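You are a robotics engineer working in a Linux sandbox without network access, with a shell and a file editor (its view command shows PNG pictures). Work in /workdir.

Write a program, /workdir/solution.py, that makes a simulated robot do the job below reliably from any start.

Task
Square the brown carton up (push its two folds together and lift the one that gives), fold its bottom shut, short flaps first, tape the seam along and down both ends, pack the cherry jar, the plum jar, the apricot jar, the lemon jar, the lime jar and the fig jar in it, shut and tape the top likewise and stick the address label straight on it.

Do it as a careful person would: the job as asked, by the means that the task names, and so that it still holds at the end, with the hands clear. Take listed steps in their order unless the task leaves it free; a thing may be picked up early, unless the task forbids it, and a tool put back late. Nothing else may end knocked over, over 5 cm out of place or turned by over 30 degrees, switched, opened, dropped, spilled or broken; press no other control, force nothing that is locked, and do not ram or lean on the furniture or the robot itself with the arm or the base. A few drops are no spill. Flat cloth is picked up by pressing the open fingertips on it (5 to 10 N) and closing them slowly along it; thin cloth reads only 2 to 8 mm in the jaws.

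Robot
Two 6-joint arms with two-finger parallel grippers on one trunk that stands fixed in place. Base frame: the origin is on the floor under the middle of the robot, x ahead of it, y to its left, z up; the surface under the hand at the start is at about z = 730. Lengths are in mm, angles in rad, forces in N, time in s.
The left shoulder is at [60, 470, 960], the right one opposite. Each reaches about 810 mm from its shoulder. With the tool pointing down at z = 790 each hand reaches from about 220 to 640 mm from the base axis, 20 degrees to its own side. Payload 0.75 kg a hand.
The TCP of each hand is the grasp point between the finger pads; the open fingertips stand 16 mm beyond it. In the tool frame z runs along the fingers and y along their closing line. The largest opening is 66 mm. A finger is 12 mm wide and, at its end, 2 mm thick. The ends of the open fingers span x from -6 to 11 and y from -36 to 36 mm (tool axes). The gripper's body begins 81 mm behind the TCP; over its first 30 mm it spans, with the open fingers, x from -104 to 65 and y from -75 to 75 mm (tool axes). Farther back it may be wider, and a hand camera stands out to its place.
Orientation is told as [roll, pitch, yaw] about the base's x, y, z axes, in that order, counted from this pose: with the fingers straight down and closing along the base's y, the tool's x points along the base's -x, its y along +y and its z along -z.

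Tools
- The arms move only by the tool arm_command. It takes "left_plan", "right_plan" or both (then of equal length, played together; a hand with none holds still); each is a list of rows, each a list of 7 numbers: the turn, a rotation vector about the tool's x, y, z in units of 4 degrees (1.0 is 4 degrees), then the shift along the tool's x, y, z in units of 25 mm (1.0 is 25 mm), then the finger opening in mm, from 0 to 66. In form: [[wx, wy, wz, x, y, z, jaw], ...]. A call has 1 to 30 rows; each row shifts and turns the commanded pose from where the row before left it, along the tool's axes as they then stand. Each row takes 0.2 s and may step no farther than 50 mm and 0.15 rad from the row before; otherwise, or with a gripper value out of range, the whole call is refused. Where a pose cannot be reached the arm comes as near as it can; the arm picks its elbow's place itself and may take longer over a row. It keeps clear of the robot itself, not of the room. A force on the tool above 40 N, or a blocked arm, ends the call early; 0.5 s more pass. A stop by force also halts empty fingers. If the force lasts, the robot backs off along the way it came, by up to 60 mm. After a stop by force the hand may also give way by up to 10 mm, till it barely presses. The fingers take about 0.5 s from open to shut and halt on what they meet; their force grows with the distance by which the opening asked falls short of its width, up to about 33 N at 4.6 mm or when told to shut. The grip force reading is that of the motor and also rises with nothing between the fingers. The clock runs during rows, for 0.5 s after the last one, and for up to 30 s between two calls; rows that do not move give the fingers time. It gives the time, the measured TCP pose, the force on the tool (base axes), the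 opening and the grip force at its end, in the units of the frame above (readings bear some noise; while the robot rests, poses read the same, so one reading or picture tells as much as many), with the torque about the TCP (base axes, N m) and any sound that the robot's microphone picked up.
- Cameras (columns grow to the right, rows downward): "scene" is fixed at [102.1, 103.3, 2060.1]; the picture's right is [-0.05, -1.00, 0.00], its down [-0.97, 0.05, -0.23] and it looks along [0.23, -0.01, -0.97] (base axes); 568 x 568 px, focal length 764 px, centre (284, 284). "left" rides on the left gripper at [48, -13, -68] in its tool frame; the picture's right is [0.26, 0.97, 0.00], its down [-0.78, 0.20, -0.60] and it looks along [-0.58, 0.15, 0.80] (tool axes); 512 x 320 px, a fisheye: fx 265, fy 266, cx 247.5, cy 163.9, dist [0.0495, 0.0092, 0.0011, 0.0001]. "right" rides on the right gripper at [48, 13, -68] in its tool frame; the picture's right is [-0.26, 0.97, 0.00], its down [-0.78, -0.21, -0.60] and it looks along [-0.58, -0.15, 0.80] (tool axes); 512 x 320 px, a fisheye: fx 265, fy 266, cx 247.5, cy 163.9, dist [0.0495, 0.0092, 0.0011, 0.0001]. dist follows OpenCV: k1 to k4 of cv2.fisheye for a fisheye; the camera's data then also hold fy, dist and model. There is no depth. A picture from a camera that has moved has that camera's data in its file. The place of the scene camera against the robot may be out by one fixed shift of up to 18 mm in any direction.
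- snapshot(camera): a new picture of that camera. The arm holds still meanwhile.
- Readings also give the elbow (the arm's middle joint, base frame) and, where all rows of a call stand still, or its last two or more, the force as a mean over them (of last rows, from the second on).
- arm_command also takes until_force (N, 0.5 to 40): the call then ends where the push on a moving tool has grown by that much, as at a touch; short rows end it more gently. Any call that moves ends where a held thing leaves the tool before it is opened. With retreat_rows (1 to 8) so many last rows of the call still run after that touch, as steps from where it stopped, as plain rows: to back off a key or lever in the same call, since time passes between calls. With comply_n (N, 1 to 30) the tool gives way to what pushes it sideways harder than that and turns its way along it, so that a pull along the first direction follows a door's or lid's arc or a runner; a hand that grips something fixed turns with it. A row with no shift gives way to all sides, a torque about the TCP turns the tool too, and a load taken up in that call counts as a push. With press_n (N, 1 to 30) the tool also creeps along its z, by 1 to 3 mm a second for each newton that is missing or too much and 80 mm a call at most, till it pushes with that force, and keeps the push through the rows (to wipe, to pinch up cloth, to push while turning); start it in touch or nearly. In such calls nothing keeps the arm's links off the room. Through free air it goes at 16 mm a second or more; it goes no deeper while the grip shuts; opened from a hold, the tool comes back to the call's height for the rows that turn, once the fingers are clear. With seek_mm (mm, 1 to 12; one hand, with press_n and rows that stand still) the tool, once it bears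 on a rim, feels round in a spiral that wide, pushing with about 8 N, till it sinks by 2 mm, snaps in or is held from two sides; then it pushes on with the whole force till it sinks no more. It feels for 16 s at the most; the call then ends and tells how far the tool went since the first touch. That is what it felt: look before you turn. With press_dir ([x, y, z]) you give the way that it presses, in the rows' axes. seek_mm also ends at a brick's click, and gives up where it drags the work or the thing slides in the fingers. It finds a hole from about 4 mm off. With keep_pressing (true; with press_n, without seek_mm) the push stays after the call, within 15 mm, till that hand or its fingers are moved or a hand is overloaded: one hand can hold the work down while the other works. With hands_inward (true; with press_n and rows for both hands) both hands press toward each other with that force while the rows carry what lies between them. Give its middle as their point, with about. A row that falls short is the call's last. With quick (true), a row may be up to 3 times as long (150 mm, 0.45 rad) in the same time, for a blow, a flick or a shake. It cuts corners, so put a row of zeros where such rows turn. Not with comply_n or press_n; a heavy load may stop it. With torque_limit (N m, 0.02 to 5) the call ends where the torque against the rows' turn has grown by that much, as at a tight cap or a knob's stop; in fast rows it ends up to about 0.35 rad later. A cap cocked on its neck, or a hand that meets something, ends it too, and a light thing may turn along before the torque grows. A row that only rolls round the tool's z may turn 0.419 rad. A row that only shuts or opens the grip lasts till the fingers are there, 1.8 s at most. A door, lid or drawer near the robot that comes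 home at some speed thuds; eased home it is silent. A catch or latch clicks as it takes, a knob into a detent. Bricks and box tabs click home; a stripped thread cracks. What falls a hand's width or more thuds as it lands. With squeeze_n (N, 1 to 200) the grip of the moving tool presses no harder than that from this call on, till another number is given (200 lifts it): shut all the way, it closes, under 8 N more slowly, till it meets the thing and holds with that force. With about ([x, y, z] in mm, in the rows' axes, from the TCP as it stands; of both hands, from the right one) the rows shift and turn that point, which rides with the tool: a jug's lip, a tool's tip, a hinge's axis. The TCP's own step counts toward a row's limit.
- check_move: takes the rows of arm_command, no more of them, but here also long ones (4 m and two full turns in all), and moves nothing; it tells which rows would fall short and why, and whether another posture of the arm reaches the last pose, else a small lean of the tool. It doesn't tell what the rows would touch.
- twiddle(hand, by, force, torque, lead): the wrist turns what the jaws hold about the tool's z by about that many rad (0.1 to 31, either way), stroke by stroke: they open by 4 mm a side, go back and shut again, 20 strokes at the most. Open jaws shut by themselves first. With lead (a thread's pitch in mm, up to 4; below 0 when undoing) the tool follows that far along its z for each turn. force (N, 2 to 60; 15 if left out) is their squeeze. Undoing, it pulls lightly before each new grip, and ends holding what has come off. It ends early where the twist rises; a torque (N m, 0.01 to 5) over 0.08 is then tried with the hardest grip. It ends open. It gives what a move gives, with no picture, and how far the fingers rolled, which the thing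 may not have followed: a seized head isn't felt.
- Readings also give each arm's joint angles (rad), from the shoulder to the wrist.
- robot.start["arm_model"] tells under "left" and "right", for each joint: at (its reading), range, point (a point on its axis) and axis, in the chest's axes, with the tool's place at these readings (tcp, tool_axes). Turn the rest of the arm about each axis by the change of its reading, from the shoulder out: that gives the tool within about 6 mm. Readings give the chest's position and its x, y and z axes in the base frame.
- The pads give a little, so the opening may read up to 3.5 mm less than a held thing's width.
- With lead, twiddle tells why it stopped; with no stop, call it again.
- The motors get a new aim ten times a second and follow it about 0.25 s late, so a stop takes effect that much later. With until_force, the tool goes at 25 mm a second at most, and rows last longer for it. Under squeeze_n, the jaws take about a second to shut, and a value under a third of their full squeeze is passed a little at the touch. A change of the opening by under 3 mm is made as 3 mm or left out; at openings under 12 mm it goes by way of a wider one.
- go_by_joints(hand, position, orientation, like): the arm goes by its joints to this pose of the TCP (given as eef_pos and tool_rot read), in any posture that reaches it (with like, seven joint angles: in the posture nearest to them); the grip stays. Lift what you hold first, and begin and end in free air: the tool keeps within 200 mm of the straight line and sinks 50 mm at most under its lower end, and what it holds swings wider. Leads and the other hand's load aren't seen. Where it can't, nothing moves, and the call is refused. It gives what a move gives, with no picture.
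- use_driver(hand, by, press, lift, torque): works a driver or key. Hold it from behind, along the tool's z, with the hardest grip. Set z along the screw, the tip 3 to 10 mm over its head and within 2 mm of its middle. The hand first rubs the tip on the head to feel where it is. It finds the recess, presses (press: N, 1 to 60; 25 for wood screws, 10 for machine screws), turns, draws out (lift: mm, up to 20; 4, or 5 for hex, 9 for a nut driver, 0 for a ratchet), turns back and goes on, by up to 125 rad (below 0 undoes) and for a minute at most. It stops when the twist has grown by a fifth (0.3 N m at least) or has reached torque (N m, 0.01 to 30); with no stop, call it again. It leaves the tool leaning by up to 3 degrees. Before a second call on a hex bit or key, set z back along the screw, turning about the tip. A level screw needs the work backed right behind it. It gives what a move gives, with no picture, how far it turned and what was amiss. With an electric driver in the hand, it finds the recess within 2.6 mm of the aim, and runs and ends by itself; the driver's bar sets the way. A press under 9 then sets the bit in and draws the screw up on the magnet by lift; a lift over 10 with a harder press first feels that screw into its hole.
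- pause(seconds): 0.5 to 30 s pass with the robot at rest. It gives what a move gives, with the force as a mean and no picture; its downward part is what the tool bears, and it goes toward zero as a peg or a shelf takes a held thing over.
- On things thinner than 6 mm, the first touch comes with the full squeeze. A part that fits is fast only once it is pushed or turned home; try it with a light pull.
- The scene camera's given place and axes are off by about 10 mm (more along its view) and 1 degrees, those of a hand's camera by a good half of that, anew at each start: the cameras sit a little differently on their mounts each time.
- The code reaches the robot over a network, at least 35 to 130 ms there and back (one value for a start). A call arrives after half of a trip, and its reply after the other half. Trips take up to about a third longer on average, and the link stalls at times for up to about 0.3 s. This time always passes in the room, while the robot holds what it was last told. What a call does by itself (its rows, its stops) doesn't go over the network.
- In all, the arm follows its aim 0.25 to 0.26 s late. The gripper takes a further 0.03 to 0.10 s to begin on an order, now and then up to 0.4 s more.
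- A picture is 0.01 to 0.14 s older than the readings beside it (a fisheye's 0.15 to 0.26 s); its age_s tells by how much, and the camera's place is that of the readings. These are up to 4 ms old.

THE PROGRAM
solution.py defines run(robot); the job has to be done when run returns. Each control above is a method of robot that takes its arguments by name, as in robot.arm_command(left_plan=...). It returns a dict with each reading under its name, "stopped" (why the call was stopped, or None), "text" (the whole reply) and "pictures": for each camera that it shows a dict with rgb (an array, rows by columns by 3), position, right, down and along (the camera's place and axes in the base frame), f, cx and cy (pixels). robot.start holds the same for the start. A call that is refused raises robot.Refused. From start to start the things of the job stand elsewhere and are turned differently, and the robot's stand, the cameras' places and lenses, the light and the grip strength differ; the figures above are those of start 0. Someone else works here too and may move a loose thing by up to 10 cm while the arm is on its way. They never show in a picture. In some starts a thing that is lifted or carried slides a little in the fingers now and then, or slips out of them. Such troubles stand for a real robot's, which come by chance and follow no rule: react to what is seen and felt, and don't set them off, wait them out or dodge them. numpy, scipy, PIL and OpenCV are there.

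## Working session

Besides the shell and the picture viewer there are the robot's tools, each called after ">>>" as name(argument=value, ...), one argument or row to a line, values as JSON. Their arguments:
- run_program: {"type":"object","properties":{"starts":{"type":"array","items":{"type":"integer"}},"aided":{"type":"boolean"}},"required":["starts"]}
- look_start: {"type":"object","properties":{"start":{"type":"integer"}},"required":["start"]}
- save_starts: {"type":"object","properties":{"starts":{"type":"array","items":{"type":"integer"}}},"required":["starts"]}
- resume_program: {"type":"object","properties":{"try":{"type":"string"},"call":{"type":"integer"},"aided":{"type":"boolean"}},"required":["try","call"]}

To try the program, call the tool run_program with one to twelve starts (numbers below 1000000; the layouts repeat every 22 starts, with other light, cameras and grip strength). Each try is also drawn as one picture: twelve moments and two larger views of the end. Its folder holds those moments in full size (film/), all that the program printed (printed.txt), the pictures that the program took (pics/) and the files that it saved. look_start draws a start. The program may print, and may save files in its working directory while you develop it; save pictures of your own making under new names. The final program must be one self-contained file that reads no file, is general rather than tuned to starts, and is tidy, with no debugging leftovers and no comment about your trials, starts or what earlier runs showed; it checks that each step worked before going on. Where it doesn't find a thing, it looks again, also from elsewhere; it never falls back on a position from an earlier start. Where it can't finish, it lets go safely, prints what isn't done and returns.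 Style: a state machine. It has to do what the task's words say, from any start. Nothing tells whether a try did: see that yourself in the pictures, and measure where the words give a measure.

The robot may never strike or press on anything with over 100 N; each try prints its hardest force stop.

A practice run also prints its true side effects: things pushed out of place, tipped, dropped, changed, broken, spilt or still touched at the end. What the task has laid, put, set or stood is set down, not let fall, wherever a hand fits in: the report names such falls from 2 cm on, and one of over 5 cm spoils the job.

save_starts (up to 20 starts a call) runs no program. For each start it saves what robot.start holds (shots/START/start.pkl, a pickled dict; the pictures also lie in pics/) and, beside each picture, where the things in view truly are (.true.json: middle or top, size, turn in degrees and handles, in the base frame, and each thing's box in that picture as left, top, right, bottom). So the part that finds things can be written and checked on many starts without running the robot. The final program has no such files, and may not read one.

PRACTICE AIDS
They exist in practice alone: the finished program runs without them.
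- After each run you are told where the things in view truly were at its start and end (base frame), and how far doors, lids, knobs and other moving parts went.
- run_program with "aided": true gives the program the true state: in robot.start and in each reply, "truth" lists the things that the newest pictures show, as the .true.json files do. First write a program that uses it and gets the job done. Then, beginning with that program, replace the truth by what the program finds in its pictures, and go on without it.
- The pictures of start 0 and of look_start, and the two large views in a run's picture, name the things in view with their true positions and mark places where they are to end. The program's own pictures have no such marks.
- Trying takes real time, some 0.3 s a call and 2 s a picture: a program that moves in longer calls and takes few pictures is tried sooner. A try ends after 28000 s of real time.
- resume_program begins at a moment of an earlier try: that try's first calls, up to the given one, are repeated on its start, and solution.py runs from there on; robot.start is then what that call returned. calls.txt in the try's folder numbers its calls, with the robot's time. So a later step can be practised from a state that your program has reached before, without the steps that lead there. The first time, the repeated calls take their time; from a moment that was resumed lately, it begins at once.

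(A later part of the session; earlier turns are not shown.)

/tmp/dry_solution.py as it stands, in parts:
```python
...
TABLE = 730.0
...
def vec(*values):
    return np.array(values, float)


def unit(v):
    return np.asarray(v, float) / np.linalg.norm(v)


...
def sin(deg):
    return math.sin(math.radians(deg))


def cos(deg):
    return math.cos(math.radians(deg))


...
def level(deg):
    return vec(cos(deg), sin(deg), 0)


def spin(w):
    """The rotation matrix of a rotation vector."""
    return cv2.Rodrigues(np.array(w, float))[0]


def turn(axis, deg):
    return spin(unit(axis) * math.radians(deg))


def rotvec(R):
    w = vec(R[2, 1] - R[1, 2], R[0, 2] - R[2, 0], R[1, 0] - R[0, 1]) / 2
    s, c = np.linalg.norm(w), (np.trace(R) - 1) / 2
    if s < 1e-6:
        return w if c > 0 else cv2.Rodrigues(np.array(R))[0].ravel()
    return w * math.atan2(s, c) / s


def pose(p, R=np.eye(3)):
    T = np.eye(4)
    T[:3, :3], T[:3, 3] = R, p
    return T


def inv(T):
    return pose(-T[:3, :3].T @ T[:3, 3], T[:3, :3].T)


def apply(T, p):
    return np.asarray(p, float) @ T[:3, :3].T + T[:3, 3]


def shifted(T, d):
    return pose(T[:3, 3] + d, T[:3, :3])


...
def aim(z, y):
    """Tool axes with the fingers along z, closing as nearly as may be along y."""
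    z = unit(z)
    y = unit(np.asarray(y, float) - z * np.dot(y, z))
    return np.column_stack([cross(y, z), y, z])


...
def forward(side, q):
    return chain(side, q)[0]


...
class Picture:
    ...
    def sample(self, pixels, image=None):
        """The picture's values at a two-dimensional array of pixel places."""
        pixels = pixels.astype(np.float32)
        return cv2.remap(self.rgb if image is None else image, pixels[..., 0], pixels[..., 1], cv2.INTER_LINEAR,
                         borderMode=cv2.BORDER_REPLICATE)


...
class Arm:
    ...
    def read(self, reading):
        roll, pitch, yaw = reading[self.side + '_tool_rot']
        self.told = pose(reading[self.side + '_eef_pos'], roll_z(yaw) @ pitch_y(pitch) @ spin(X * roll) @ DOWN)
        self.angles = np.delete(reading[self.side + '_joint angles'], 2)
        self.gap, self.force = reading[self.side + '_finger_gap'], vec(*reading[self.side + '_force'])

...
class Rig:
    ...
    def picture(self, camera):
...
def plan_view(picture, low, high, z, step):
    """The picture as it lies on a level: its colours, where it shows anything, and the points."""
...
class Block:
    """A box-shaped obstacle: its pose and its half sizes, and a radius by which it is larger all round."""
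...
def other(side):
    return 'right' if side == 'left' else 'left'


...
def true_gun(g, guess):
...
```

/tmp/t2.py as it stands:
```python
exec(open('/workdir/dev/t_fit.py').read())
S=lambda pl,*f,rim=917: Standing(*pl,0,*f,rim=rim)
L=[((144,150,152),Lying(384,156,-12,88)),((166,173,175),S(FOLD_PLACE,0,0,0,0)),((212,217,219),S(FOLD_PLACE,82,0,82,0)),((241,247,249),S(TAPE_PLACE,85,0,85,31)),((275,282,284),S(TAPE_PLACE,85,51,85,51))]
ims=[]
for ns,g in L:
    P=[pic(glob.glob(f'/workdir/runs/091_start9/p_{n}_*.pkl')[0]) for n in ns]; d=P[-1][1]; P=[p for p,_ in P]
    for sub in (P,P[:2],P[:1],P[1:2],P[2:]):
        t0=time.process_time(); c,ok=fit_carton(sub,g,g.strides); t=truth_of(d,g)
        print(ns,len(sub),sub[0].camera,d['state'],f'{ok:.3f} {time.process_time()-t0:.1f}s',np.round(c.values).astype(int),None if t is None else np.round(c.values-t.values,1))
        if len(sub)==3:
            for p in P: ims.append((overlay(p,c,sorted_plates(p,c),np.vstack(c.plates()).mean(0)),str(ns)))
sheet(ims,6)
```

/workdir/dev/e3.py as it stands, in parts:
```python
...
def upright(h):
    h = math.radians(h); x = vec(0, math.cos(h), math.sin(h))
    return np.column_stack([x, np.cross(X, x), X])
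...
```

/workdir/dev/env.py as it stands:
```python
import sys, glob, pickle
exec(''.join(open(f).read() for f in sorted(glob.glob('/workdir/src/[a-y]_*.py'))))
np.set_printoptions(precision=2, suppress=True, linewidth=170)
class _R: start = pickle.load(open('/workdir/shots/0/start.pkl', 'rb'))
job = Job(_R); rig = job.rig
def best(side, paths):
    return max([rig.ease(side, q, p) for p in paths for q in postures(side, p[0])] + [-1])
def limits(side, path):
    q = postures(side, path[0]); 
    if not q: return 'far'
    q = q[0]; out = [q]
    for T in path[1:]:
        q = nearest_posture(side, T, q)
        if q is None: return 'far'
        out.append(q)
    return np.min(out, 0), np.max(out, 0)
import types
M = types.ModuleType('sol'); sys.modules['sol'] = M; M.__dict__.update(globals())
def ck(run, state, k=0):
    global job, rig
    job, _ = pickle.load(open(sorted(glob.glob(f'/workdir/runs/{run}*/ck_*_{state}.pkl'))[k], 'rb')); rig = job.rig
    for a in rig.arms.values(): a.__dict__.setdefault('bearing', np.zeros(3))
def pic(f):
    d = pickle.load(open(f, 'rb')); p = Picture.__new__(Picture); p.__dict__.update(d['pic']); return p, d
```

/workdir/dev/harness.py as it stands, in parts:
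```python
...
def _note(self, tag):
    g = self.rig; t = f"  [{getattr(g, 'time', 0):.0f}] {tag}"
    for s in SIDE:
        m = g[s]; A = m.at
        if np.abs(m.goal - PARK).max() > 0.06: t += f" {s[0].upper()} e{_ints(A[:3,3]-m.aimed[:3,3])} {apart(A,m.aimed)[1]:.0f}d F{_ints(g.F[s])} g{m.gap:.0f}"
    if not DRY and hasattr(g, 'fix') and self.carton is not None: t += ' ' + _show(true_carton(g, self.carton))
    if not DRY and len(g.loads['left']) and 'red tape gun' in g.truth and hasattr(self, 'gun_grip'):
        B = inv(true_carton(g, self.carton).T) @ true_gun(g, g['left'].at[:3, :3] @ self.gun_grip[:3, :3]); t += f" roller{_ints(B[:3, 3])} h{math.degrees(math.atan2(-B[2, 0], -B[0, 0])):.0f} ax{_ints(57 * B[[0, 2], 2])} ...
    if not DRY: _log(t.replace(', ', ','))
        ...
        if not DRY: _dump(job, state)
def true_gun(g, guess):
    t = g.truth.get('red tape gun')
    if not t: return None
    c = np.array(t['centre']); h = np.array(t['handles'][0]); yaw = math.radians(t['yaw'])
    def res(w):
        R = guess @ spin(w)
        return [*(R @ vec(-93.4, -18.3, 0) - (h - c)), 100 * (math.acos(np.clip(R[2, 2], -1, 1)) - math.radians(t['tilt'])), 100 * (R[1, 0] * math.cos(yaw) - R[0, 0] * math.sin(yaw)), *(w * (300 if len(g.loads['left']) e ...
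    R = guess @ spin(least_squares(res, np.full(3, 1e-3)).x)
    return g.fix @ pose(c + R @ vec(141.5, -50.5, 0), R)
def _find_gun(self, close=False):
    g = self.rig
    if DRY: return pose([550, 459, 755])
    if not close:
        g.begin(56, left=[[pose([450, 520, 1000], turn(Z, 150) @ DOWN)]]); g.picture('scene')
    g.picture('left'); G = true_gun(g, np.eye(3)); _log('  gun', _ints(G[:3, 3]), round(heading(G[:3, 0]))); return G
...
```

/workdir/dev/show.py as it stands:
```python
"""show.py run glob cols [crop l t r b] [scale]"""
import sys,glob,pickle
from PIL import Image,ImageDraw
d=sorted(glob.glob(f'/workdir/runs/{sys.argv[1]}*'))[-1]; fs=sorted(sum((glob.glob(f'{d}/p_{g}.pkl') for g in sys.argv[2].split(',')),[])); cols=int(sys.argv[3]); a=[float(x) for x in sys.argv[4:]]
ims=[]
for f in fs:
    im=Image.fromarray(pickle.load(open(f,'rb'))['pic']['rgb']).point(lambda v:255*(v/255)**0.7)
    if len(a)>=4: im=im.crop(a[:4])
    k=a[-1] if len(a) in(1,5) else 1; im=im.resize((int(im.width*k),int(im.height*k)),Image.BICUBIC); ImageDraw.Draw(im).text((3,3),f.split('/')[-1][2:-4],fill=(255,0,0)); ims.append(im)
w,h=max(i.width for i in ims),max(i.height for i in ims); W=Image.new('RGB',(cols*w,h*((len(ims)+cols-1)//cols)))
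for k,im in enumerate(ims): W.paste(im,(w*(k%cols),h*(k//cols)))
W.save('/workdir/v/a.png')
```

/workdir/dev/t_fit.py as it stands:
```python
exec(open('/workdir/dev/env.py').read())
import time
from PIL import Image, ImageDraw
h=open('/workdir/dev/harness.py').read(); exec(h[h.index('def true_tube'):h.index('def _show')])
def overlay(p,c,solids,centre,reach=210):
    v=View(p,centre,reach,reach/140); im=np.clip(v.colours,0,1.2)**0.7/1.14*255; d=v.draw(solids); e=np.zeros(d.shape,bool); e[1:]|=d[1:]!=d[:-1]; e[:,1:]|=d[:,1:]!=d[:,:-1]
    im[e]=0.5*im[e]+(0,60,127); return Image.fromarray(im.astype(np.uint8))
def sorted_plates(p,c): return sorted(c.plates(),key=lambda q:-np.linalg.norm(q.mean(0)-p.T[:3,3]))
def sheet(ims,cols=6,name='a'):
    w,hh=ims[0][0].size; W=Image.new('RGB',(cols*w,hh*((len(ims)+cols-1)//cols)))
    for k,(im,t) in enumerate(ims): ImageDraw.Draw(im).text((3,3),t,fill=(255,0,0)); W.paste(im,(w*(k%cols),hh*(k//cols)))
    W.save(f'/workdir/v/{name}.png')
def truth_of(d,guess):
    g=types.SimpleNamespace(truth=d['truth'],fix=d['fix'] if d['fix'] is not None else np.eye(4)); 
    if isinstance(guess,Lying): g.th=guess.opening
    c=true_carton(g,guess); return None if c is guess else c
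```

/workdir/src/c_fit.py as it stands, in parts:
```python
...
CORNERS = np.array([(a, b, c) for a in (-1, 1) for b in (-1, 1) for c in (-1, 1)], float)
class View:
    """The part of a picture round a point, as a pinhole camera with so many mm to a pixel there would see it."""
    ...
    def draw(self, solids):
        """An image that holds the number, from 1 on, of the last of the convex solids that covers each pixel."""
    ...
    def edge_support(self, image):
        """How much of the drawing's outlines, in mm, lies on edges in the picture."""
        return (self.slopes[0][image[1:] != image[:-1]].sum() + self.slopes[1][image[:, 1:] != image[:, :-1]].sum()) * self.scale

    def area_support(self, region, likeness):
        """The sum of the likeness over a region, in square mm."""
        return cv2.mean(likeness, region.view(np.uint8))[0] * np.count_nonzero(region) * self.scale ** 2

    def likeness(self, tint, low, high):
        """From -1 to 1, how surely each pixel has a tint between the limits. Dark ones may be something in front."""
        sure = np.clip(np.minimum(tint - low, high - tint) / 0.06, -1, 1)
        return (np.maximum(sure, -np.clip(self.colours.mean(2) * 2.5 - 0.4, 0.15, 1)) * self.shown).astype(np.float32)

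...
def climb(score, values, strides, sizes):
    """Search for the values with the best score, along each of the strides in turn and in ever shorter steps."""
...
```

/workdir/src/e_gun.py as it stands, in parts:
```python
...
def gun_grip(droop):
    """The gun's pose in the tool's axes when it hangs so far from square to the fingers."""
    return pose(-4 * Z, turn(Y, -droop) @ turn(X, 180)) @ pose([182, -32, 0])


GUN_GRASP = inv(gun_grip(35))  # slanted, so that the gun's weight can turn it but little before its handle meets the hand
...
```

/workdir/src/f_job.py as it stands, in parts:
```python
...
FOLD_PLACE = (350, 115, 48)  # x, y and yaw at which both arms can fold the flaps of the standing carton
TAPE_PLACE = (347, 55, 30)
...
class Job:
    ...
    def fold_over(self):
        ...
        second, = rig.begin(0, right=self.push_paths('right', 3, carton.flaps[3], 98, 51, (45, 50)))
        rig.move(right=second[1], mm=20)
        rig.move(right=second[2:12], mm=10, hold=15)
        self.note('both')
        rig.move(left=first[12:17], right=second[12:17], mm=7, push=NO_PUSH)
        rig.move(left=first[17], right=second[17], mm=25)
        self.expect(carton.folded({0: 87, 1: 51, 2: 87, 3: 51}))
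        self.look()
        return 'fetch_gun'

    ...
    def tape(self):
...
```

View /workdir/v/a.png

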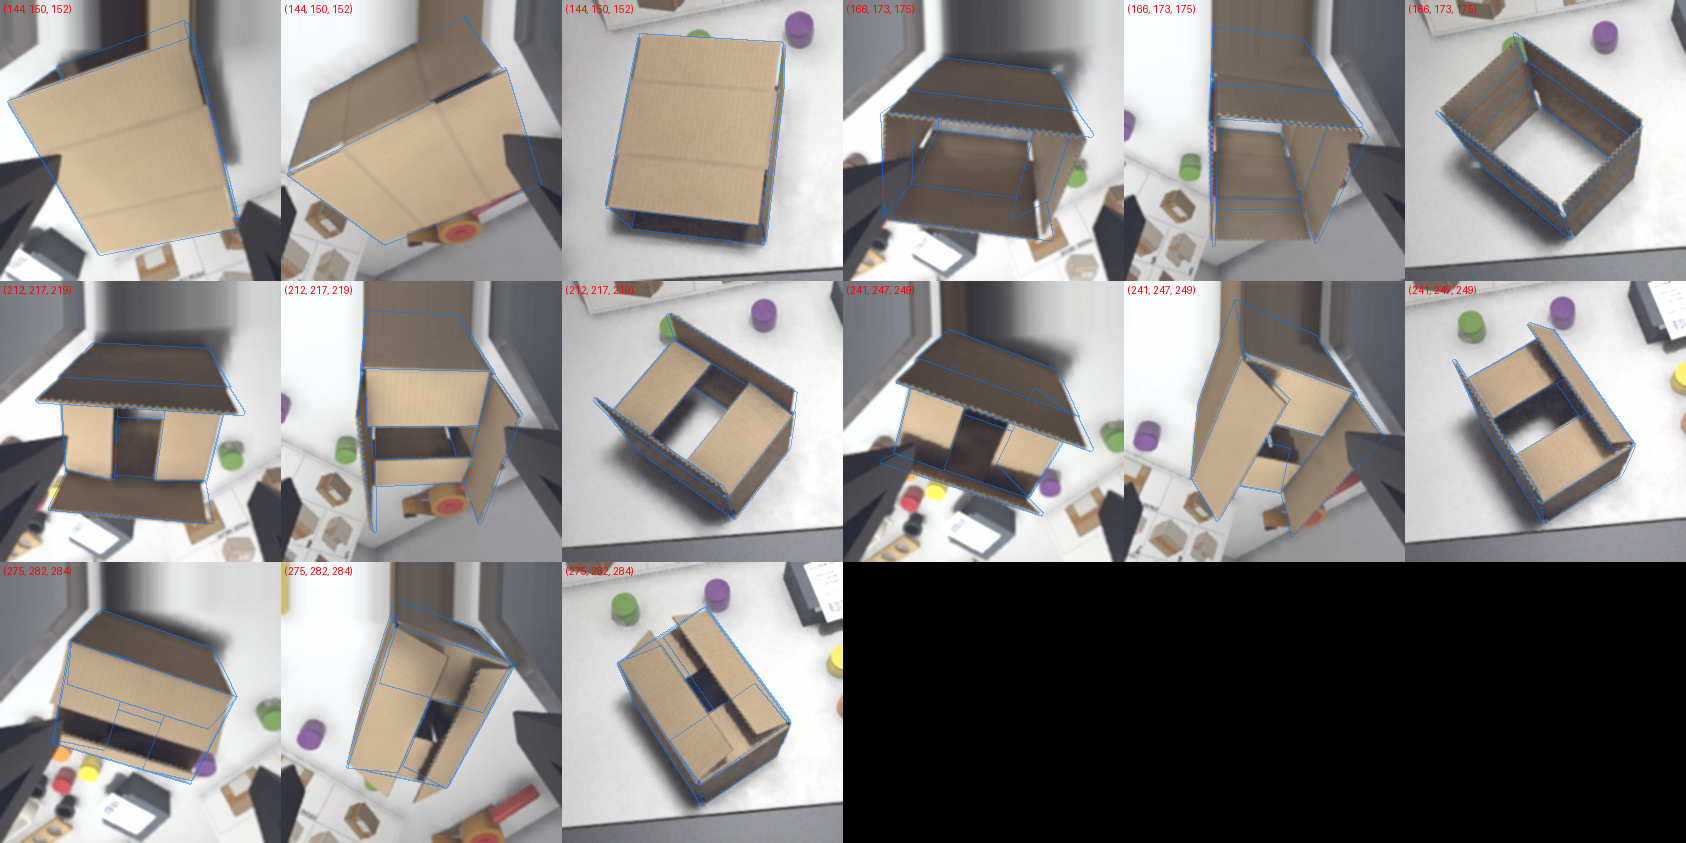

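```bash
cd /workdir; cat > src/d_carton.py <<'EOF'


# ---------------------------------------------------------------- the carton

LONG, SHORT, DEEP, FLAP, CARD = 210.0, 150.0, 112.0, 75.0, 3.0
SHORT_FLAPS, LONG_FLAPS = (0, 2), (1, 3)


class Lying:
    """The carton flat or on its side. Its frame is on the table under the lower long wall, x toward its top end."""

    parts, strides, hinges = (), np.diag([4.0, 4, 1.5, 3]), [3]

    def __init__(self, x, y, yaw, opening):
        self.values, self.opening = vec(x, y, yaw, opening), opening
        self.T = pose([x, y, TABLE], turn(Z, yaw))
        self.slope = vec(0, -cos(opening), sin(opening)) * SHORT
        self.middle = self.T @ pose(self.slope / 2)

    def changed(self, values):
        return Lying(*values)

    def bent(self, hinge):
        """The values with other openings and the same middle."""
        return [vec(*apply(self.middle, cos(a) * SHORT / 2 * Y)[:2], self.values[2], a) for a in (2, *range(10, 111, 8))]

    def plates(self, eye):
        """The corners of each wall with its two flaps, in the order in which they cover each other."""
        along, slant = vec(DEEP / 2 + FLAP, 0, 0), turn(X, -self.opening)
        lower, upper = (CORNERS * (along + (0, 105, 1.6)) + lift for lift in (1.6 * Z, self.slope + 3.6 * Z + 1.6 * unit(self.slope)))
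        ends = [(CORNERS * (along + (-4, 75, 1.6))) @ slant.T + self.slope / 2 + 3 * Z + side * (105 + 1.6 * sin(self.opening)) * Y
                for side in (-1, 1)]
        ends = ends if apply(inv(self.middle), eye) @ slant[:, 2] > 0 else ends[::-1]
        return [apply(self.T, plate) for plate in (lower, *ends, upper)]

    def block(self):
        return Block(self.middle, [DEEP / 2 + FLAP, (LONG + abs(self.slope[1])) / 2, self.slope[2] / 2 + 8])


class Standing:
    """The carton on one end. Its frame is in the middle of the upper rim, x along the long walls.

    The upper flaps are numbered from +x round to the left; their angles count inward from upright.
    """

    strides, hinges = np.vstack([np.diag([4.0, 4, 2, 2, 5, 5, 5, 5]), [0, 0, 2, -2, 0, 0, 0, 0]]), [5, 7, 4, 6]

    def __init__(self, x, y, yaw, skew, *flaps, rim):
        self.values, self.yaw, self.skew, self.flaps, self.rim = vec(x, y, yaw, skew, *flaps), yaw, skew, vec(*flaps), rim
        self.T = pose([x, y, rim], turn(Z, yaw))
        self.u, self.v, self.middle = self.T[:3, :3].T[0], self.T[:3, :3].T[1], self.T[:3, 3]

    def flap(self, i, angle=None):
        """A flap's frame: in the middle of its hinge, y out of its outer face and z toward its edge."""
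        sign = 1 if i < 2 else -1
        if i in SHORT_FLAPS:
            place, outward = vec(sign * 106, 0, -4), sign * level(self.skew)
        else:
            place, outward = sign * 76 * level(90 + self.skew), sign * Y
        return self.T @ pose(place, aim(Z, outward) @ turn(X, self.flaps[i] if angle is None else angle))

    def changed(self, values):
        return Standing(*values, rim=self.rim)

    def bent(self, hinge):
        """The values with one flap at other angles."""
        return [np.where(np.arange(8) == hinge, a, self.values) for a in range(-66, 91, 6)]

    def plates(self, eye):
        """The corners of the floor, if there is one yet, of each wall and of each upper flap, in the order in which they cover each other."""
        height, shear = (self.rim - TABLE) / 2, np.array([X, level(90 + self.skew), Z])
        floor = [CORNERS * (105, 75, 1) - (2 * height - 5) * Z] * (height < 70)
        walls = [CORNERS * half + middle for sign in (1, -1) for half, middle in
                 (((1.6, 76, height - 2), (106.5 * sign, 0, -height - 2)), ((106, 1.6, height), (0, 76.5 * sign, -height)))]
        walls.sort(key=lambda wall: (apply(inv(self.T), eye) - wall.mean(0))[:2] @ unit(wall.mean(0)[:2]))
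        frames = [self.flap(i) for i in range(4)]
        order = sorted(range(4), key=lambda i: (apply(inv(frames[i]), eye)[1] > 0, i % 2, -np.linalg.norm(frames[i][:3, 3] - eye)))
        flaps = [apply(frames[i], CORNERS * ((73, 105)[i % 2], 1.6, FLAP / 2) + FLAP / 2 * Z) for i in order]
        return [apply(self.T, plate @ shear) for plate in floor + walls] + flaps

    def folded(self, angles):
        return Standing(*self.values[:4], *[angles.get(i, a) for i, a in enumerate(self.flaps)], rim=self.rim)

    def block(self):
        out = FLAP * np.sin(np.radians(np.clip(-self.flaps, 0, 90)))
        top = self.rim + FLAP * max(map(cos, self.flaps))
        return Block(shifted(self.T, ((top + TABLE) / 2 - self.rim) * Z),
                     [108 + out[::2].max(), 78 + out[1::2].max(), (top - TABLE) / 2])

    @cached_property
    def parts(self):
        """Blocks that cover the walls and the upper flaps closely."""
        body = Block(shifted(self.T, (TABLE - self.rim) / 2 * Z), [108, 78, (self.rim - TABLE) / 2])
        return [body] + [Block(self.flap(i) @ pose(FLAP / 2 * Z), [(SHORT, LONG)[i % 2] / 2, 2, FLAP / 2]) for i in range(4)]


def middle_of(carton):
    return np.vstack(carton.plates(Z)).mean(0)


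class CartonFit:
    """How well cartons near a guess fit the brown shape and its edges in some pictures, at so many mm to a pixel."""

    def __init__(self, pictures, guess, near, scale):
        reach = np.linalg.norm(np.vstack(near.plates(Z)) - middle_of(near), axis=1).max() + 20 * scale - 10
        self.guess, self.views = guess, [View(picture, middle_of(near), reach, scale) for picture in pictures]
        self.browns = [view.likeness(view.warmth, 0.15, 0.62) for view in self.views]

    def drawings(self, values):
        carton = self.guess.changed(values)
        return [view.draw(carton.plates(view.origin)) for view in self.views]

    def score(self, values):
        doubt = np.abs(values - self.guess.values) / np.abs(self.guess.strides).max(0)
        return sum(view.area_support(image > 0, brown) + 4 * view.edge_support(image)
                   for view, brown, image in zip(self.views, self.browns, self.drawings(values))) - 60 * np.sqrt(doubt).sum() * len(self.views)

    def agreement(self, values):
        """The share of the brown shape that agrees with the carton's outline."""
        wrong = right = 0
        for brown, image in zip(self.browns, self.drawings(values)):
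            rim = (cv2.dilate(image, np.ones((21, 21))) > 0) & (image == 0)
            wrong += np.sum((image > 0) & (brown < -0.5)) + np.sum(rim & (brown > 0.5))
            right += np.sum((image > 0) & (brown > 0))
        return 1 - wrong / max(right, 1)


def fit_carton(pictures, guess, hinges):
    """The carton near a guess that best fits the pictures, with some hinges free to be at any angle; and how well it agrees."""
    fixed = [hinge for hinge in guess.hinges if hinge not in hinges]
    rigid = [stride for stride in guess.strides if not stride[guess.hinges].any()]
    values = climb(CartonFit(pictures, guess, guess, 4.0).score, guess.values, rigid, (4, 2, 1, 0.5))
    fit = CartonFit(pictures, guess, guess.changed(values), 1.6)
    values = climb(fit.score, values, rigid, (0.5, 0.25))
    for hinge in hinges:
        values = max([values, *guess.changed(values).bent(hinge)], key=fit.score)
    values = climb(fit.score, values, [stride for stride in guess.strides if not stride[fixed].any()], (0.5, 0.25, 0.25, 0.12))
    return guess.changed(values), fit.agreement(values)
EOF
sed -i 's/def sorted_plates.*/def sorted_plates(p,c): return c.plates(p.T[:3,3])/' dev/t_fit.py
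sed -i 's/fit_carton(sub,g,g.strides)/fit_carton(sub,g,g.hinges)/; s/np.vstack(c.plates()).mean(0)/middle_of(c)/' /tmp/t2.py; timeout 300 python3 /tmp/t2.py
```

```text
(144, 150, 152) 3 left square 0.952 0.2s [389 171 -12  88] [ 1.1 -0.4 -0.1 -0.2]
(144, 150, 152) 2 left square 0.950 0.1s [389 172 -12  88] [ 1.6  0.6 -0.5  0.2]
(144, 150, 152) 1 left square 0.970 0.1s [388 172 -12  88] [ 0.1  0.6 -0.1  0.2]
(144, 150, 152) 1 right square 0.933 0.1s [390 173 -11  86] [ 2.1  1.1  0.1 -1.3]
(144, 150, 152) 1 scene square 0.965 0.1s [389 171 -11  88] [ 1.1 -0.4  0.1 -0.2]
(166, 173, 175) 3 left stand 0.868 0.8s [350 115  46  -6  24  -4  -2   2] [ 3.7  0.  -0.9  0.5 24.  -4.5 -1.9  2.5]
(166, 173, 175) 2 left stand 0.885 0.5s [343 109  46 -13  36  -5   0   1] [-2.8 -6.  -1.2 -6.  36.  -5.1  0.   1.2]
(166, 173, 175) 1 left stand 0.920 0.2s [346 109  48  -8  18  -5   3   4] [-0.3 -6.   1.1 -2.  18.  -5.1  3.2  3.8]
(166, 173, 175) 1 right stand 0.913 0.3s [331 115  48 -36   9   0 -14  -6] [-15.3   0.    1.1 -29.5   8.8  -0.1 -14.5  -6. ]
(166, 173, 175) 1 scene stand 0.892 0.2s [349 117  45  -4   1  -2  -2   1] [ 2.6  1.6 -1.7  3.   1.2 -2.  -1.8  1.2]
(212, 217, 219) 3 left fold_short 0.901 0.7s [350 120  50  -3  80  -2  82   0] [ 1.3  0.8 -0.3 -0.1 -0.2 -0.8  2.4  1.3]
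(212, 217, 219) 2 left fold_short 0.901 0.5s [350 117  49  -4  79  -4  82   1] [ 1.3 -1.7 -0.8 -1.7 -1.2 -2.   2.4  2.6]
(212, 217, 219) 1 left fold_short 0.899 0.2s [350 117  48  -4  82  -6  82   2] [ 1.3 -2.2 -1.6 -0.9  1.9 -4.5  2.4  3.2]
(212, 217, 219) 1 right fold_short 0.923 0.2s [351 120  49  -3  79   0  82   0] [ 2.3  0.8 -0.8 -0.6 -1.4  1.5  2.4  1.3]
(212, 217, 219) 1 scene fold_short 0.948 0.2s [349 121  48  -2  79  -4  72  -1] [ 0.3  1.4 -1.3  1.1 -0.8 -2.2 -7.6  0.1]
(241, 247, 249) 3 left fold_long 0.920 0.7s [339  52  27  -1  83  -2  86  31] [-0.   1.1 -0.3 -1.  -1.6 -2.4  1.6  0. ]
(241, 247, 249) 2 left fold_long 0.911 0.4s [339  51  27  -1  85  -1  85  31] [-0.5  0.1 -0.3 -1.   0.1 -0.5  0.4  0. ]
(241, 247, 249) 1 left fold_long 0.918 0.2s [339  50  27   0  85  -4  85  34] [-0.5 -0.9 -0.3  0.   0.1 -3.6  0.4  2.5]
(241, 247, 249) 1 right fold_long 0.927 0.2s [342  53  28  -1  85   0  88  31] [ 2.   2.1  1.2 -1.   0.3  0.1  3.5  0. ]
(241, 247, 249) 1 scene fold_long 0.939 0.2s [340  53  26   0  85  -1  88  31] [ 0.5  2.1 -0.8  0.5 -0.2 -0.6  2.9 -0.4]
(275, 282, 284) 3 left press_long 0.937 0.7s [344  49  28  -1  85  49  85  49] [ 0.5  0.9 -0.3 -1.  -2.1 -1.1 -2.1 -1.2]
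(275, 282, 284) 2 left press_long 0.934 0.5s [342  48  28  -2  85  49  85  48] [-1.  -0.1 -0.3 -1.5 -2.1 -1.1 -2.1 -2.4]
(275, 282, 284) 1 left press_long 0.931 0.2s [342  47  28   0  85  64  34  48] [ -1.   -1.1  -0.3  -0.5  -2.1  13.1 -53.4  -2.4]
(275, 282, 284) 1 right press_long 0.951 0.2s [343  49  28  -3  85  49  85  47] [ 0.   0.9 -0.3 -2.7 -2.1 -1.1 -2.1 -3.8]
(275, 282, 284) 1 scene press_long 0.957 0.2s [343  50  28   1  85  51  85  48] [ 0.   1.9 -0.3  1.  -2.1  0.6 -2.1 -2.4]
```

View /workdir/v/a.png

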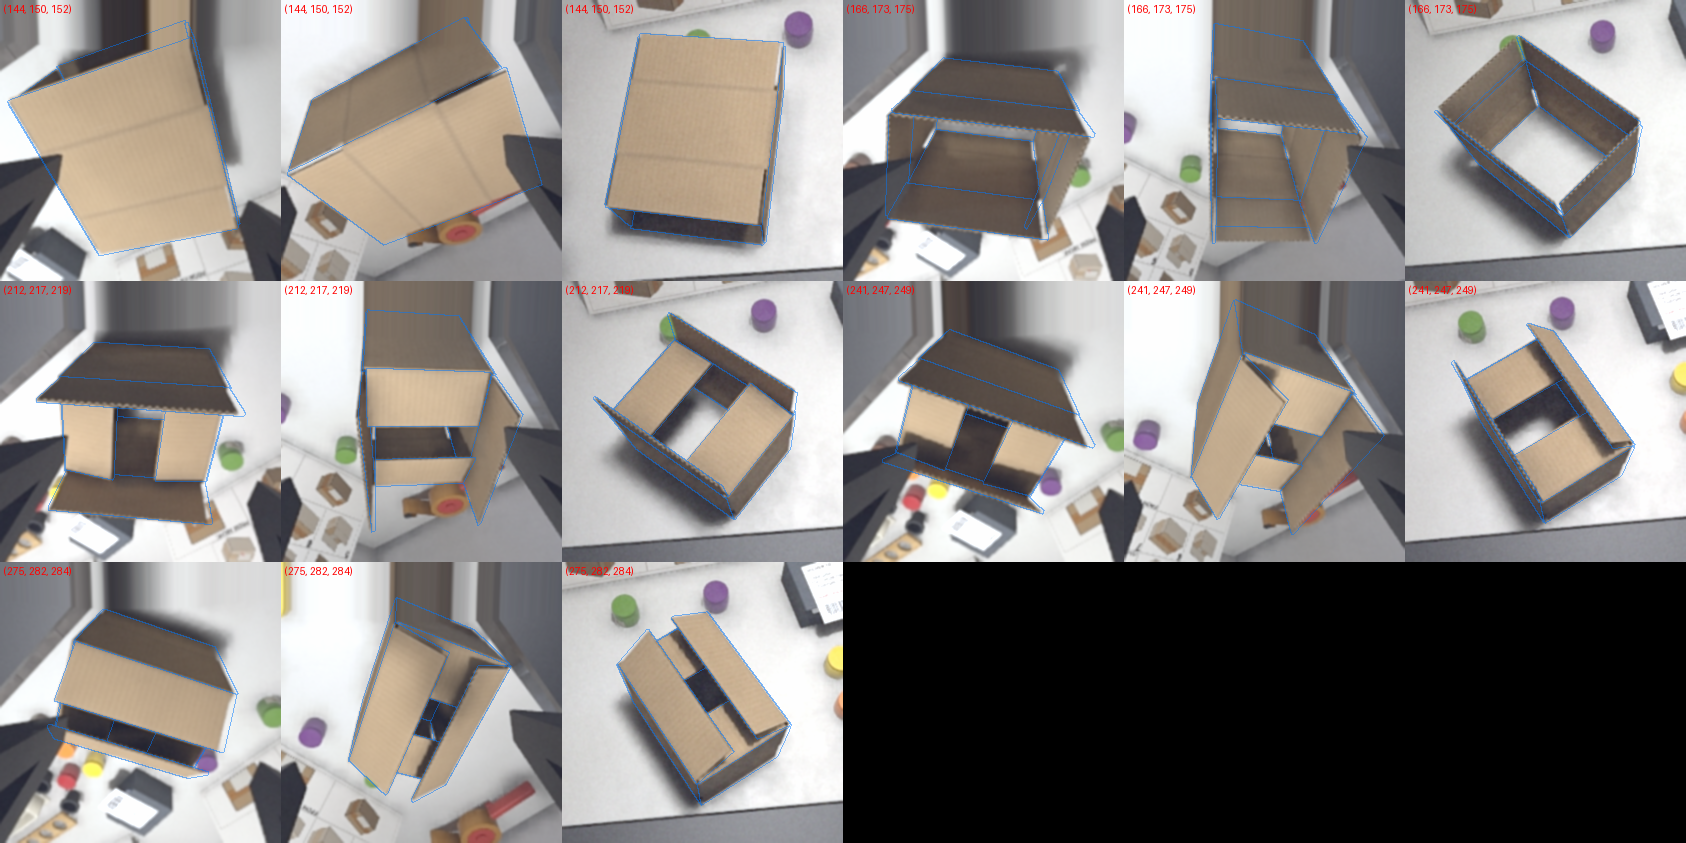

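```bash
cd /workdir; python3 - <<'EOF'
exec(open('/workdir/dev/env.py').read())
p,d=pic('runs/091_start9/p_175_scene.pkl')
for k,t in d['truth'].items():
    if 'jar' not in k: print(k,{a:b for a,b in t.items() if a not in('name','box')})
print(d['fix'][:3,3])
EOF
python3 dev/show.py 091_start9 '166_left,173_right' 2 120 0 380 200 3
```

```text
brown carton {'centre': [294.0, 174.0, 861.0], 'size': [210.0, 111.0, 4.0], 'yaw': -133.0, 'tilt': 90, 'foot_top_z': [806.0, 917.0]}
inside {'top': [350.0, 122.0, 911.0], 'size': [198.0, 138.0], 'yaw': -133.0}
address label {'centre': [549.0, -195.0, 805.0], 'size': [76.0, 114.0, 0.0], 'yaw': -78.0, 'tilt': 0, 'foot_top_z': [804.0, 806.0]}
front bottom flap {'centre': [294.0, 174.0, 955.0], 'handles': [[318.0, 199.0, 985.0]], 'moves': 'turns', 'axis': [0.68, 0.73, 0.0], 'pivot': [294.0, 174.0, 917.0], 'now': 0.1, 'shut_open': [90.0, 0.0]}
left bottom flap {'centre': [417.0, 194.0, 951.0], 'handles': [[433.0, 176.0, 981.0]], 'moves': 'turns', 'axis': [0.65, -0.76, 0.0], 'pivot': [417.0, 194.0, 913.0], 'now': -0.0, 'shut_open': [90.0, 0.0]}
left wall {'centre': [417.0, 194.0, 861.0], 'moves': 'turns', 'axis': [0.0, 0.0, 1.0], 'pivot': [465.0, 136.0, 861.0], 'now': 83.5, 'shut_open': [90.0, 0.0]}
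growing cup {'centre': [385.0, -335.0, 752.0], 'size': [51.0, 51.0, 44.0], 'yaw': -90.0, 'tilt': 0, 'foot_top_z': [730.0, 774.0]}
chives name plate {'centre': [280.0, -435.0, 754.0], 'size': [44.0, 4.0, 36.0], 'yaw': -90.0, 'tilt': 0, 'foot_top_z': [736.0, 772.0]}
right bottom flap {'centre': [271.0, 38.0, 951.0], 'handles': [[256.0, 57.0, 981.0]], 'moves': 'turns', 'axis': [-0.65, 0.76, 0.0], 'pivot': [271.0, 38.0, 913.0], 'now': -0.0, 'shut_open': [90.0, 0.0]}
[ 2.17 -1.47  0.  ]
```

View /workdir/v/a.png

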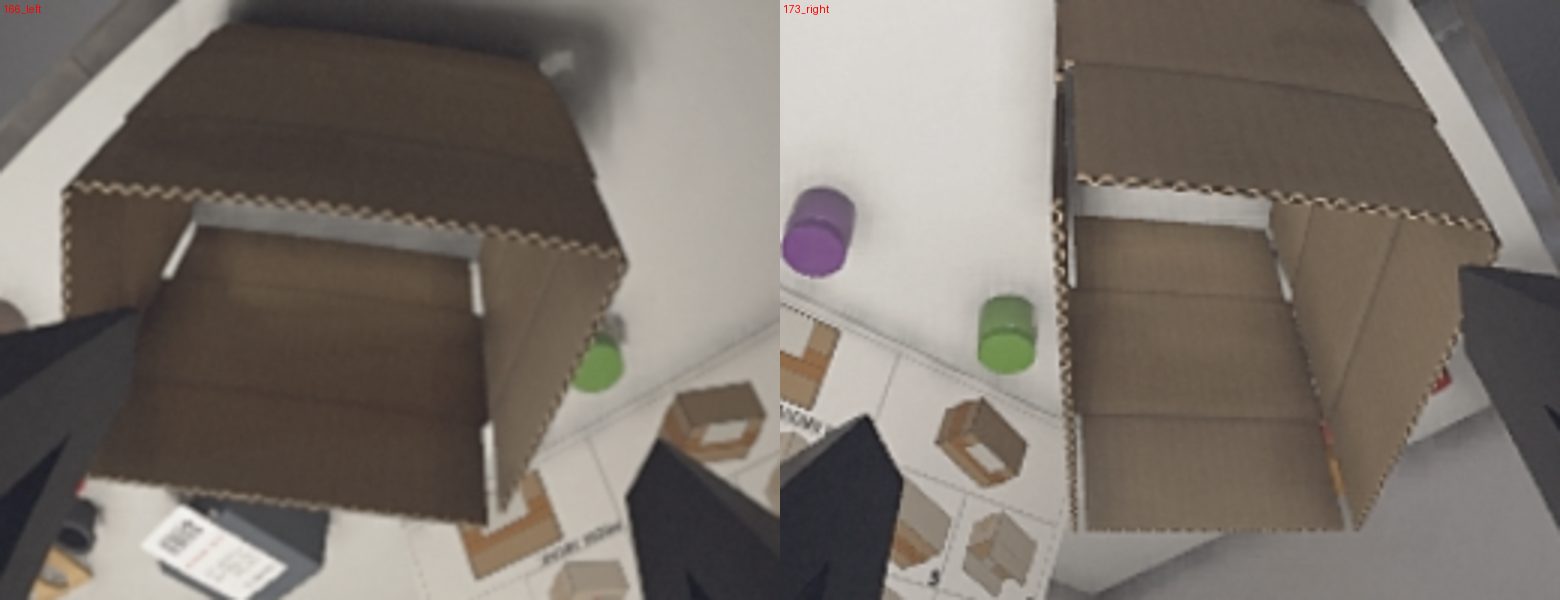

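```bash
cd /workdir; cat > /tmp/t3.py <<'EOF'
exec(open('/workdir/dev/t_fit.py').read())
K=dict(sw=73,lw=105,fl=75,fs=75,wx=106.5,wy=76.5,dz=0,th=1.6)
def plates(self, eye):
    height, shear = (self.rim - TABLE) / 2, np.array([X, level(90 + self.skew), Z]); th=K['th']
    floor = [CORNERS * (105, 75, 1) - (2 * height - 5) * Z] * (height < 70)
    walls = [CORNERS * half + middle for sign in (1, -1) for half, middle in
             (((th, K['wy']-.5, height - 2), (K['wx'] * sign, 0, -height - 2)), ((K['wx']-.5, th, height), (0, K['wy'] * sign, -height)))]
    walls.sort(key=lambda wall: (apply(inv(self.T), eye) - wall.mean(0))[:2] @ unit(wall.mean(0)[:2]))
    frames = [shifted(self.flap(i),self.flap(i,0)[:3,1]*((K['wx']-106) if i%2==0 else K['wy']-76)+K['dz']*Z) for i in range(4)]
    order = sorted(range(4), key=lambda i: (apply(inv(frames[i]), eye)[1] > 0, i % 2, -np.linalg.norm(frames[i][:3, 3] - eye)))
    flaps = [apply(frames[i], CORNERS * ((K['sw'], K['lw'])[i % 2], th, (K['fs'],K['fl'])[i%2] / 2) + (K['fs'],K['fl'])[i%2] / 2 * Z) for i in order]
    return [apply(self.T, plate @ shear) for plate in floor + walls] + flaps
Standing.plates=plates
S=lambda pl,*f,rim=917: Standing(*pl,0,*f,rim=rim)
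L=[((166,173,175),S(FOLD_PLACE,0,0,0,0)),((212,217,219),S(FOLD_PLACE,82,0,82,0)),((241,247,249),S(TAPE_PLACE,85,0,85,31)),((275,282,284),S(TAPE_PLACE,85,51,85,51))]
F=[]
for ns,g in L:
    P=[pic(glob.glob(f'/workdir/runs/091_start9/p_{n}_*.pkl')[0]) for n in ns]; d=P[-1][1]; P=[p for p,_ in P]; t=truth_of(d,g)
    for p in P:
        f=CartonFit([p],t,t,1.0); F.append([f,t.values.copy(),t])
def total(k):
    K.update(zip(K,k)); return sum(f.score(v) for f,v,_ in F)
k=np.array(list(K.values()),float)
for it in range(3):
    for e in F: e[1]=climb(e[0].score,e[1],e[2].strides[:3],(0.5,0.25,0.12))
    k=climb(total,k,np.eye(len(k))[:-1],(2,1,0.5)); total(k); print(K)
for e in F: print(np.round(e[1]-e[2].values,1)[:3],end=' ')
EOF
timeout 300 python3 /tmp/t3.py
```

```text
{'sw': np.float64(71.0), 'lw': np.float64(101.5), 'fl': np.float64(75.0), 'fs': np.float64(75.0), 'wx': np.float64(106.5), 'wy': np.float64(76.5), 'dz': np.float64(-1.0), 'th': np.float64(1.6)}
{'sw': np.float64(71.0), 'lw': np.float64(101.5), 'fl': np.float64(75.0), 'fs': np.float64(75.0), 'wx': np.float64(106.5), 'wy': np.float64(76.5), 'dz': np.float64(-1.0), 'th': np.float64(1.6)}
{'sw': np.float64(71.0), 'lw': np.float64(101.5), 'fl': np.float64(75.0), 'fs': np.float64(75.0), 'wx': np.float64(106.5), 'wy': np.float64(76.5), 'dz': np.float64(-1.0), 'th': np.float64(1.6)}
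[-1.   0.  -0.8] [ 2.   0.  -0.5] [ 2.5  1.5 -0.8] [-0.5 -1.  -0.5] [ 2.   0.5 -0.5] [ 1.   1.5 -0.3] [ 0.  -1.  -0.5] [ 0.5  1.5 -0.2] [ 0.5  1.5 -0.5] [-0.5 -0.5 -0.5] [1. 1. 0.] [ 1.5  2.  -0.5] 
```

```bash
cd /workdir; sed -i 's/CORNERS \* ((73, 105)\[i % 2\], 1.6, FLAP \/ 2)/CORNERS * ((71, 102)[i % 2], 1.6, FLAP \/ 2)/' src/d_carton.py
cat >> src/e_gun.py <<'EOF'

CIRCLE = np.array([level(a) for a in range(0, 360, 10)])
BALL = np.array([level(a) * cos(b) + Z * sin(b) for a in range(0, 360, 45) for b in (-90, -45, 0, 45, 90)])
HANDLE = ((CORNERS * (59, 5, 10))[:, None] + 6 * BALL).reshape(-1, 3) + (-230, 32, 0)
ROLL = np.vstack([55 * CIRCLE + (-106, 58, z) for z in (-24, 24)])
HUB = 38 * CIRCLE + (-106, 58, 24)
GUN_LEVEL = TABLE + 25


def gun_colours(view):
    """How surely each pixel is red like the handle and the hub, and how surely it is orange like the tape."""
    red, green, blue = np.moveaxis(view.colours, -1, 0)
    hue = (green - blue) / (np.abs(red - blue) + 0.01)
    return (np.minimum(view.likeness(view.warmth, 0.14, 2), view.likeness(hue / 2, -1, 0.11)),
            np.minimum(view.likeness(view.warmth, 0.22, 2), view.likeness(hue / 2, 0.13, 0.4)))


def fit_gun(view, guess, free):
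    """The gun's pose near a guess that best fits a view, and the share of the gun that shows in its right colours.

    It may shift and turn about its grip in those of the six ways that are listed as free.
    """
    red, orange = gun_colours(view)
    grip = pose(GUN_GRASP[:3, 3])

    def placed(values):
        return guess @ grip @ pose(values[:3], spin(np.radians(values[3:]))) @ inv(grip)

    def support(values):
        image = view.draw([apply(placed(values), solid) for solid in (ROLL, HUB, HANDLE)])
        return view.area_support(image == 1, orange) + view.area_support(image > 1, red), image

    def score(values):
        area, image = support(values)
        return area + view.scale * view.edge_support(image)

    ways = np.eye(6)[free]
    strides = [*ways, *[a + k * b for i, a in enumerate(ways) for b in ways[:i] for k in (1, -1)]]
    values = climb(score, np.zeros(6), strides, (4, 2, 1, 1, 0.5, 0.5, 0.25))
    area, image = support(values)
    return placed(values), area / max(view.area_support(image > 0, view.shown.astype(np.float32)), 1)


def spot_gun(picture):
    """The pose of the gun where it lies on the table, or None if the picture does not show it."""
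    step = 4.0
    colours, shown, points = plan_view(picture, (150, -300), (800, 900), GUN_LEVEL + 20, step)
    red, green, blue = np.moveaxis(colours, -1, 0)
    hue, warm = (green - blue) / (np.abs(red - blue) + 0.01), shown & (red - blue > 0.2 * (red + blue + 0.03))
    is_red, is_orange = ((warm & mask).astype(np.float32) for mask in (hue < 0.22, (hue > 0.26) & (hue < 0.8)))
    radius = step * np.hypot(*np.mgrid[-14:15, -14:15])
    hub, ring = (mask / np.float32(mask.sum()) for mask in (radius < 35, (radius > 41) & (radius < 54)))
    score = np.minimum(cv2.filter2D(is_red, -1, hub), cv2.filter2D(is_orange, -1, ring))
    if score.max() < 0.45:
        return None
    middle, line = points[np.unravel_index(score.argmax(), score.shape)], np.linspace((-290, 32, 0), (-170, 32, 0), 20)
    poses = [pose(middle - 20 * Z, turn(Z, yaw)) @ pose([106, -58, 0]) for yaw in range(0, 360, 3)]
    cells = np.array([(apply(T, line) - points[0, 0])[:, 1::-1] / step for T in poses])
    reds = picture.sample(cells, cv2.blur(is_red, (5, 5))).mean(1)
    guess = poses[reds.argmax()]
    gun, share = fit_gun(View(picture, apply(guess, [-170, 45, 0]), 170, 1.2), guess, [0, 1, 5])
    return gun if reds.max() > 0.4 and share > 0.5 else None
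EOF
cat > /tmp/t4.py <<'EOF'
exec(open('/workdir/dev/t_fit.py').read())
exec(h[h.index('def true_gun'):h.index('def _find_gun')])
ims=[]; ints=lambda v:np.round(v,1).tolist()
for f in sorted(glob.glob('/workdir/runs/0[5-9]*/p_*_left.pkl')):
    p,d=pic(f)
    if d['state'] not in('fetch_gun','aim_gun','tape') or not d['truth'] or 'red tape gun' not in d['truth']: continue
    t=d['truth']['red tape gun']; held=t['centre'][2]>800; g=types.SimpleNamespace(truth=d['truth'],fix=d['fix'],loads={'left':[1]*held}); t0=time.process_time()
    if not held:
        T=true_gun(g,np.eye(3)); G=spot_gun(p)
        if G is None: print(f[14:],'none'); continue
        D=inv(T)@G; print(f[14:],'lying',ints(apply(D,GUN_GRASP[:3,3])-GUN_GRASP[:3,3]),ints(np.degrees(rotvec(D[:3,:3]))),f'{time.process_time()-t0:.1f}s')
        ims.append((overlay(p,None,[apply(G,s) for s in (ROLL,HUB,HANDLE)],apply(G,[-170,45,0]),170),f[14:]))
    else:
        A=forward('left',d['q']['left']); T=true_gun(g,A[:3,:3]@inv(GUN_GRASP)[:3,:3]); G0=A@gun_grip(40)
        G,sh=fit_gun(View(p,apply(G0,[-175,32,16]),55,0.4),G0,[0,1,2,4,5]); D=inv(T)@G; H=inv(A)@G
        print(f[14:],d['state'],f'{sh:.2f}','roller err',ints(D[:3,3]),ints(np.degrees(rotvec(D[:3,:3]))),'grip',ints(H[:3,3]),'true',ints((inv(A)@T)[:3,3]),f'{time.process_time()-t0:.1f}s')
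        ims.append((overlay(p,None,[apply(G,s) for s in (ROLL,HUB,HANDLE)],apply(G,[-175,32,16]),55),f[14:]))
sheet(ims[-18:],6)
EOF
timeout 500 python3 /tmp/t4.py
```

```text
056_start0/p_147_left.pkl none
056_start0/p_152_left.pkl lying [-5.6, -0.1, -4.0] [0.0, 0.0, 1.2] 0.1s
056_start0/p_159_left.pkl fetch_gun 0.64 roller err [-3.0, -3.7, -17.4] [-0.4, 4.6, -0.8] grip [178.4, 39.5, 34.6] true [183.7, 35.7, 17.8] 0.3s
058_start0/p_159_left.pkl lying [-3.8, -0.7, -4.0] [0.0, 0.0, 1.2] 0.1s
058_start0/p_163_left.pkl lying [-4.8, 0.0, -4.0] [0.0, 0.0, 1.2] 0.1s
058_start0/p_171_left.pkl fetch_gun 0.57 roller err [-3.8, -6.6, -14.9] [-0.8, 4.9, -2.3] grip [178.3, 41.9, 27.2] true [183.9, 35.3, 12.9] 0.3s
059_start0/p_179_left.pkl aim_gun 0.12 roller err [15.1, 21.2, -13.1] [1.8, -1.9, 6.4] grip [193.5, 15.7, 28.1] true [179.5, 36.5, 12.9] 0.3s
062_start0/p_190_left.pkl tape 0.36 roller err [10.0, 17.2, 7.5] [1.3, -7.1, 6.3] grip [188.4, 19.0, 39.8] true [176.3, 35.9, 43.8] 0.3s
063_start0/p_190_left.pkl tape 0.37 roller err [10.0, 17.2, 7.5] [1.3, -7.1, 6.3] grip [188.4, 19.0, 39.8] true [176.3, 35.9, 43.8] 0.3s
064_start0/p_190_left.pkl tape 0.37 roller err [10.0, 17.2, 7.5] [1.3, -7.1, 6.3] grip [188.4, 19.0, 39.8] true [176.3, 35.9, 43.8] 0.3s
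066_start0/p_190_left.pkl tape 0.37 roller err [10.0, 17.2, 7.5] [1.3, -7.1, 6.3] grip [188.4, 19.0, 39.8] true [176.3, 35.9, 43.8] 0.3s
067_start0/p_190_left.pkl tape 0.36 roller err [10.0, 17.2, 7.5] [1.3, -7.1, 6.3] grip [188.4, 19.0, 39.8] true [176.3, 35.9, 43.8] 0.3s
068_start0/p_190_left.pkl tape 0.36 roller err [10.0, 17.2, 7.5] [1.3, -7.1, 6.3] grip [188.4, 19.0, 39.8] true [176.3, 35.9, 43.8] 0.3s
084_start0/p_639_left.pkl lying [-3.2, 0.1, -4.0] [0.0, 0.0, 1.4] 0.1s
084_start0/p_645_left.pkl lying [-3.4, 1.2, -4.0] [0.0, 0.0, 1.4] 0.1s
084_start0/p_654_left.pkl fetch_gun 0.62 roller err [-6.4, 4.3, 66.2] [0.2, -22.8, 1.0] grip [179.7, 31.8, 59.5] true [140.5, 36.2, 113.2] 0.3s
085_start0/p_661_left.pkl aim_gun 0.15 roller err [5.1, 41.4, 1.4] [-0.3, -2.6, 12.9] grip [143.6, -3.2, 115.4] true [137.9, 38.0, 112.2] 0.3s
085_start0/p_668_left.pkl tape 0.23 roller err [6.7, 39.3, -1.4] [-0.3, -2.3, 12.7] grip [142.4, -3.5, 118.4] true [137.7, 35.7, 112.4] 0.3s
087_start0/p_639_left.pkl lying [-4.0, -0.2, -4.0] [0.0, 0.0, 1.4] 0.1s
087_start0/p_645_left.pkl lying [-3.4, 1.4, -4.0] [0.0, 0.0, 1.4] 0.1s
087_start0/p_654_left.pkl fetch_gun 0.60 roller err [-4.0, 5.8, 57.0] [0.2, -18.6, 1.8] grip [177.2, 30.2, 60.1] true [144.5, 36.1, 106.9] 0.3s
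088_start0/p_643_left.pkl lying [-3.2, 0.1, -4.0] [0.0, 0.0, 1.4] 0.1s
088_start0/p_649_left.pkl lying [-3.3, 0.9, -4.0] [0.0, 0.0, 1.4] 0.1s
088_start0/p_657_left.pkl fetch_gun 0.59 roller err [-3.7, 3.4, 57.3] [0.2, -21.8, 1.0] grip [175.6, 31.8, 70.2] true [139.8, 35.2, 115.0] 0.3s
088_start0/p_662_left.pkl aim_gun 0.08 roller err [9.4, 18.3, -10.7] [-0.2, 0.2, 6.1] grip [137.5, 16.2, 127.5] true [137.5, 34.3, 113.1] 0.3s
088_start0/p_674_left.pkl tape 0.21 roller err [14.5, 30.7, -19.5] [-0.3, -1.3, 11.5] grip [134.3, 6.6, 138.7] true [136.2, 36.9, 114.0] 0.3s
088_start0/p_686_left.pkl tape 0.23 roller err [8.2, 17.5, -21.9] [-0.2, 3.7, 5.7] grip [126.8, 15.1, 138.7] true [135.8, 32.6, 117.2] 0.3s
088_start0/p_704_left.pkl tape 0.55 roller err [11.2, 20.6, -13.5] [-0.3, 2.0, 5.6] grip [132.8, 18.9, 134.6] true [133.5, 39.2, 116.7] 0.3s
089_start0/p_643_left.pkl lying [-3.2, -0.4, -4.0] [0.0, 0.0, 1.4] 0.1s
089_start0/p_650_left.pkl lying [-4.1, 1.6, -4.0] [0.0, 0.0, 1.4] 0.1s
089_start0/p_659_left.pkl fetch_gun 0.69 roller err [0.3, 5.3, 32.2] [0.0, -10.0, 1.6] grip [161.8, 29.4, 87.8] true [140.8, 34.7, 112.3] 0.3s
089_start0/p_664_left.pkl aim_gun 0.37 roller err [12.0, 28.3, -27.4] [-0.2, 3.9, 9.9] grip [128.8, 8.4, 139.6] true [136.8, 36.3, 110.5] 0.2s
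089_start0/p_673_left.pkl tape 0.46 roller err [7.0, 15.9, -13.1] [-0.1, 0.1, 5.2] grip [135.5, 20.1, 125.1] true [138.4, 35.9, 110.3] 0.2s
089_start0/p_685_left.pkl tape 0.51 roller err [9.9, 19.5, -20.4] [0.0, 3.3, 6.7] grip [130.3, 8.7, 134.7] true [136.5, 28.4, 113.0] 0.3s
089_start0/p_702_left.pkl tape 0.81 roller err [6.8, 10.9, -6.6] [-0.2, 1.3, 2.6] grip [133.0, 26.8, 123.9] true [132.2, 37.6, 114.3] 0.2s
091_start9/p_291_left.pkl none
091_start9/p_298_left.pkl lying [2.7, 1.7, -4.0] [0.0, 0.0, 0.6] 0.1s
091_start9/p_307_left.pkl fetch_gun 0.78 roller err [9.2, 5.0, 12.7] [-0.3, -6.3, 2.4] grip [131.2, 28.5, 137.5] true [115.5, 33.3, 138.1] 0.2s
```

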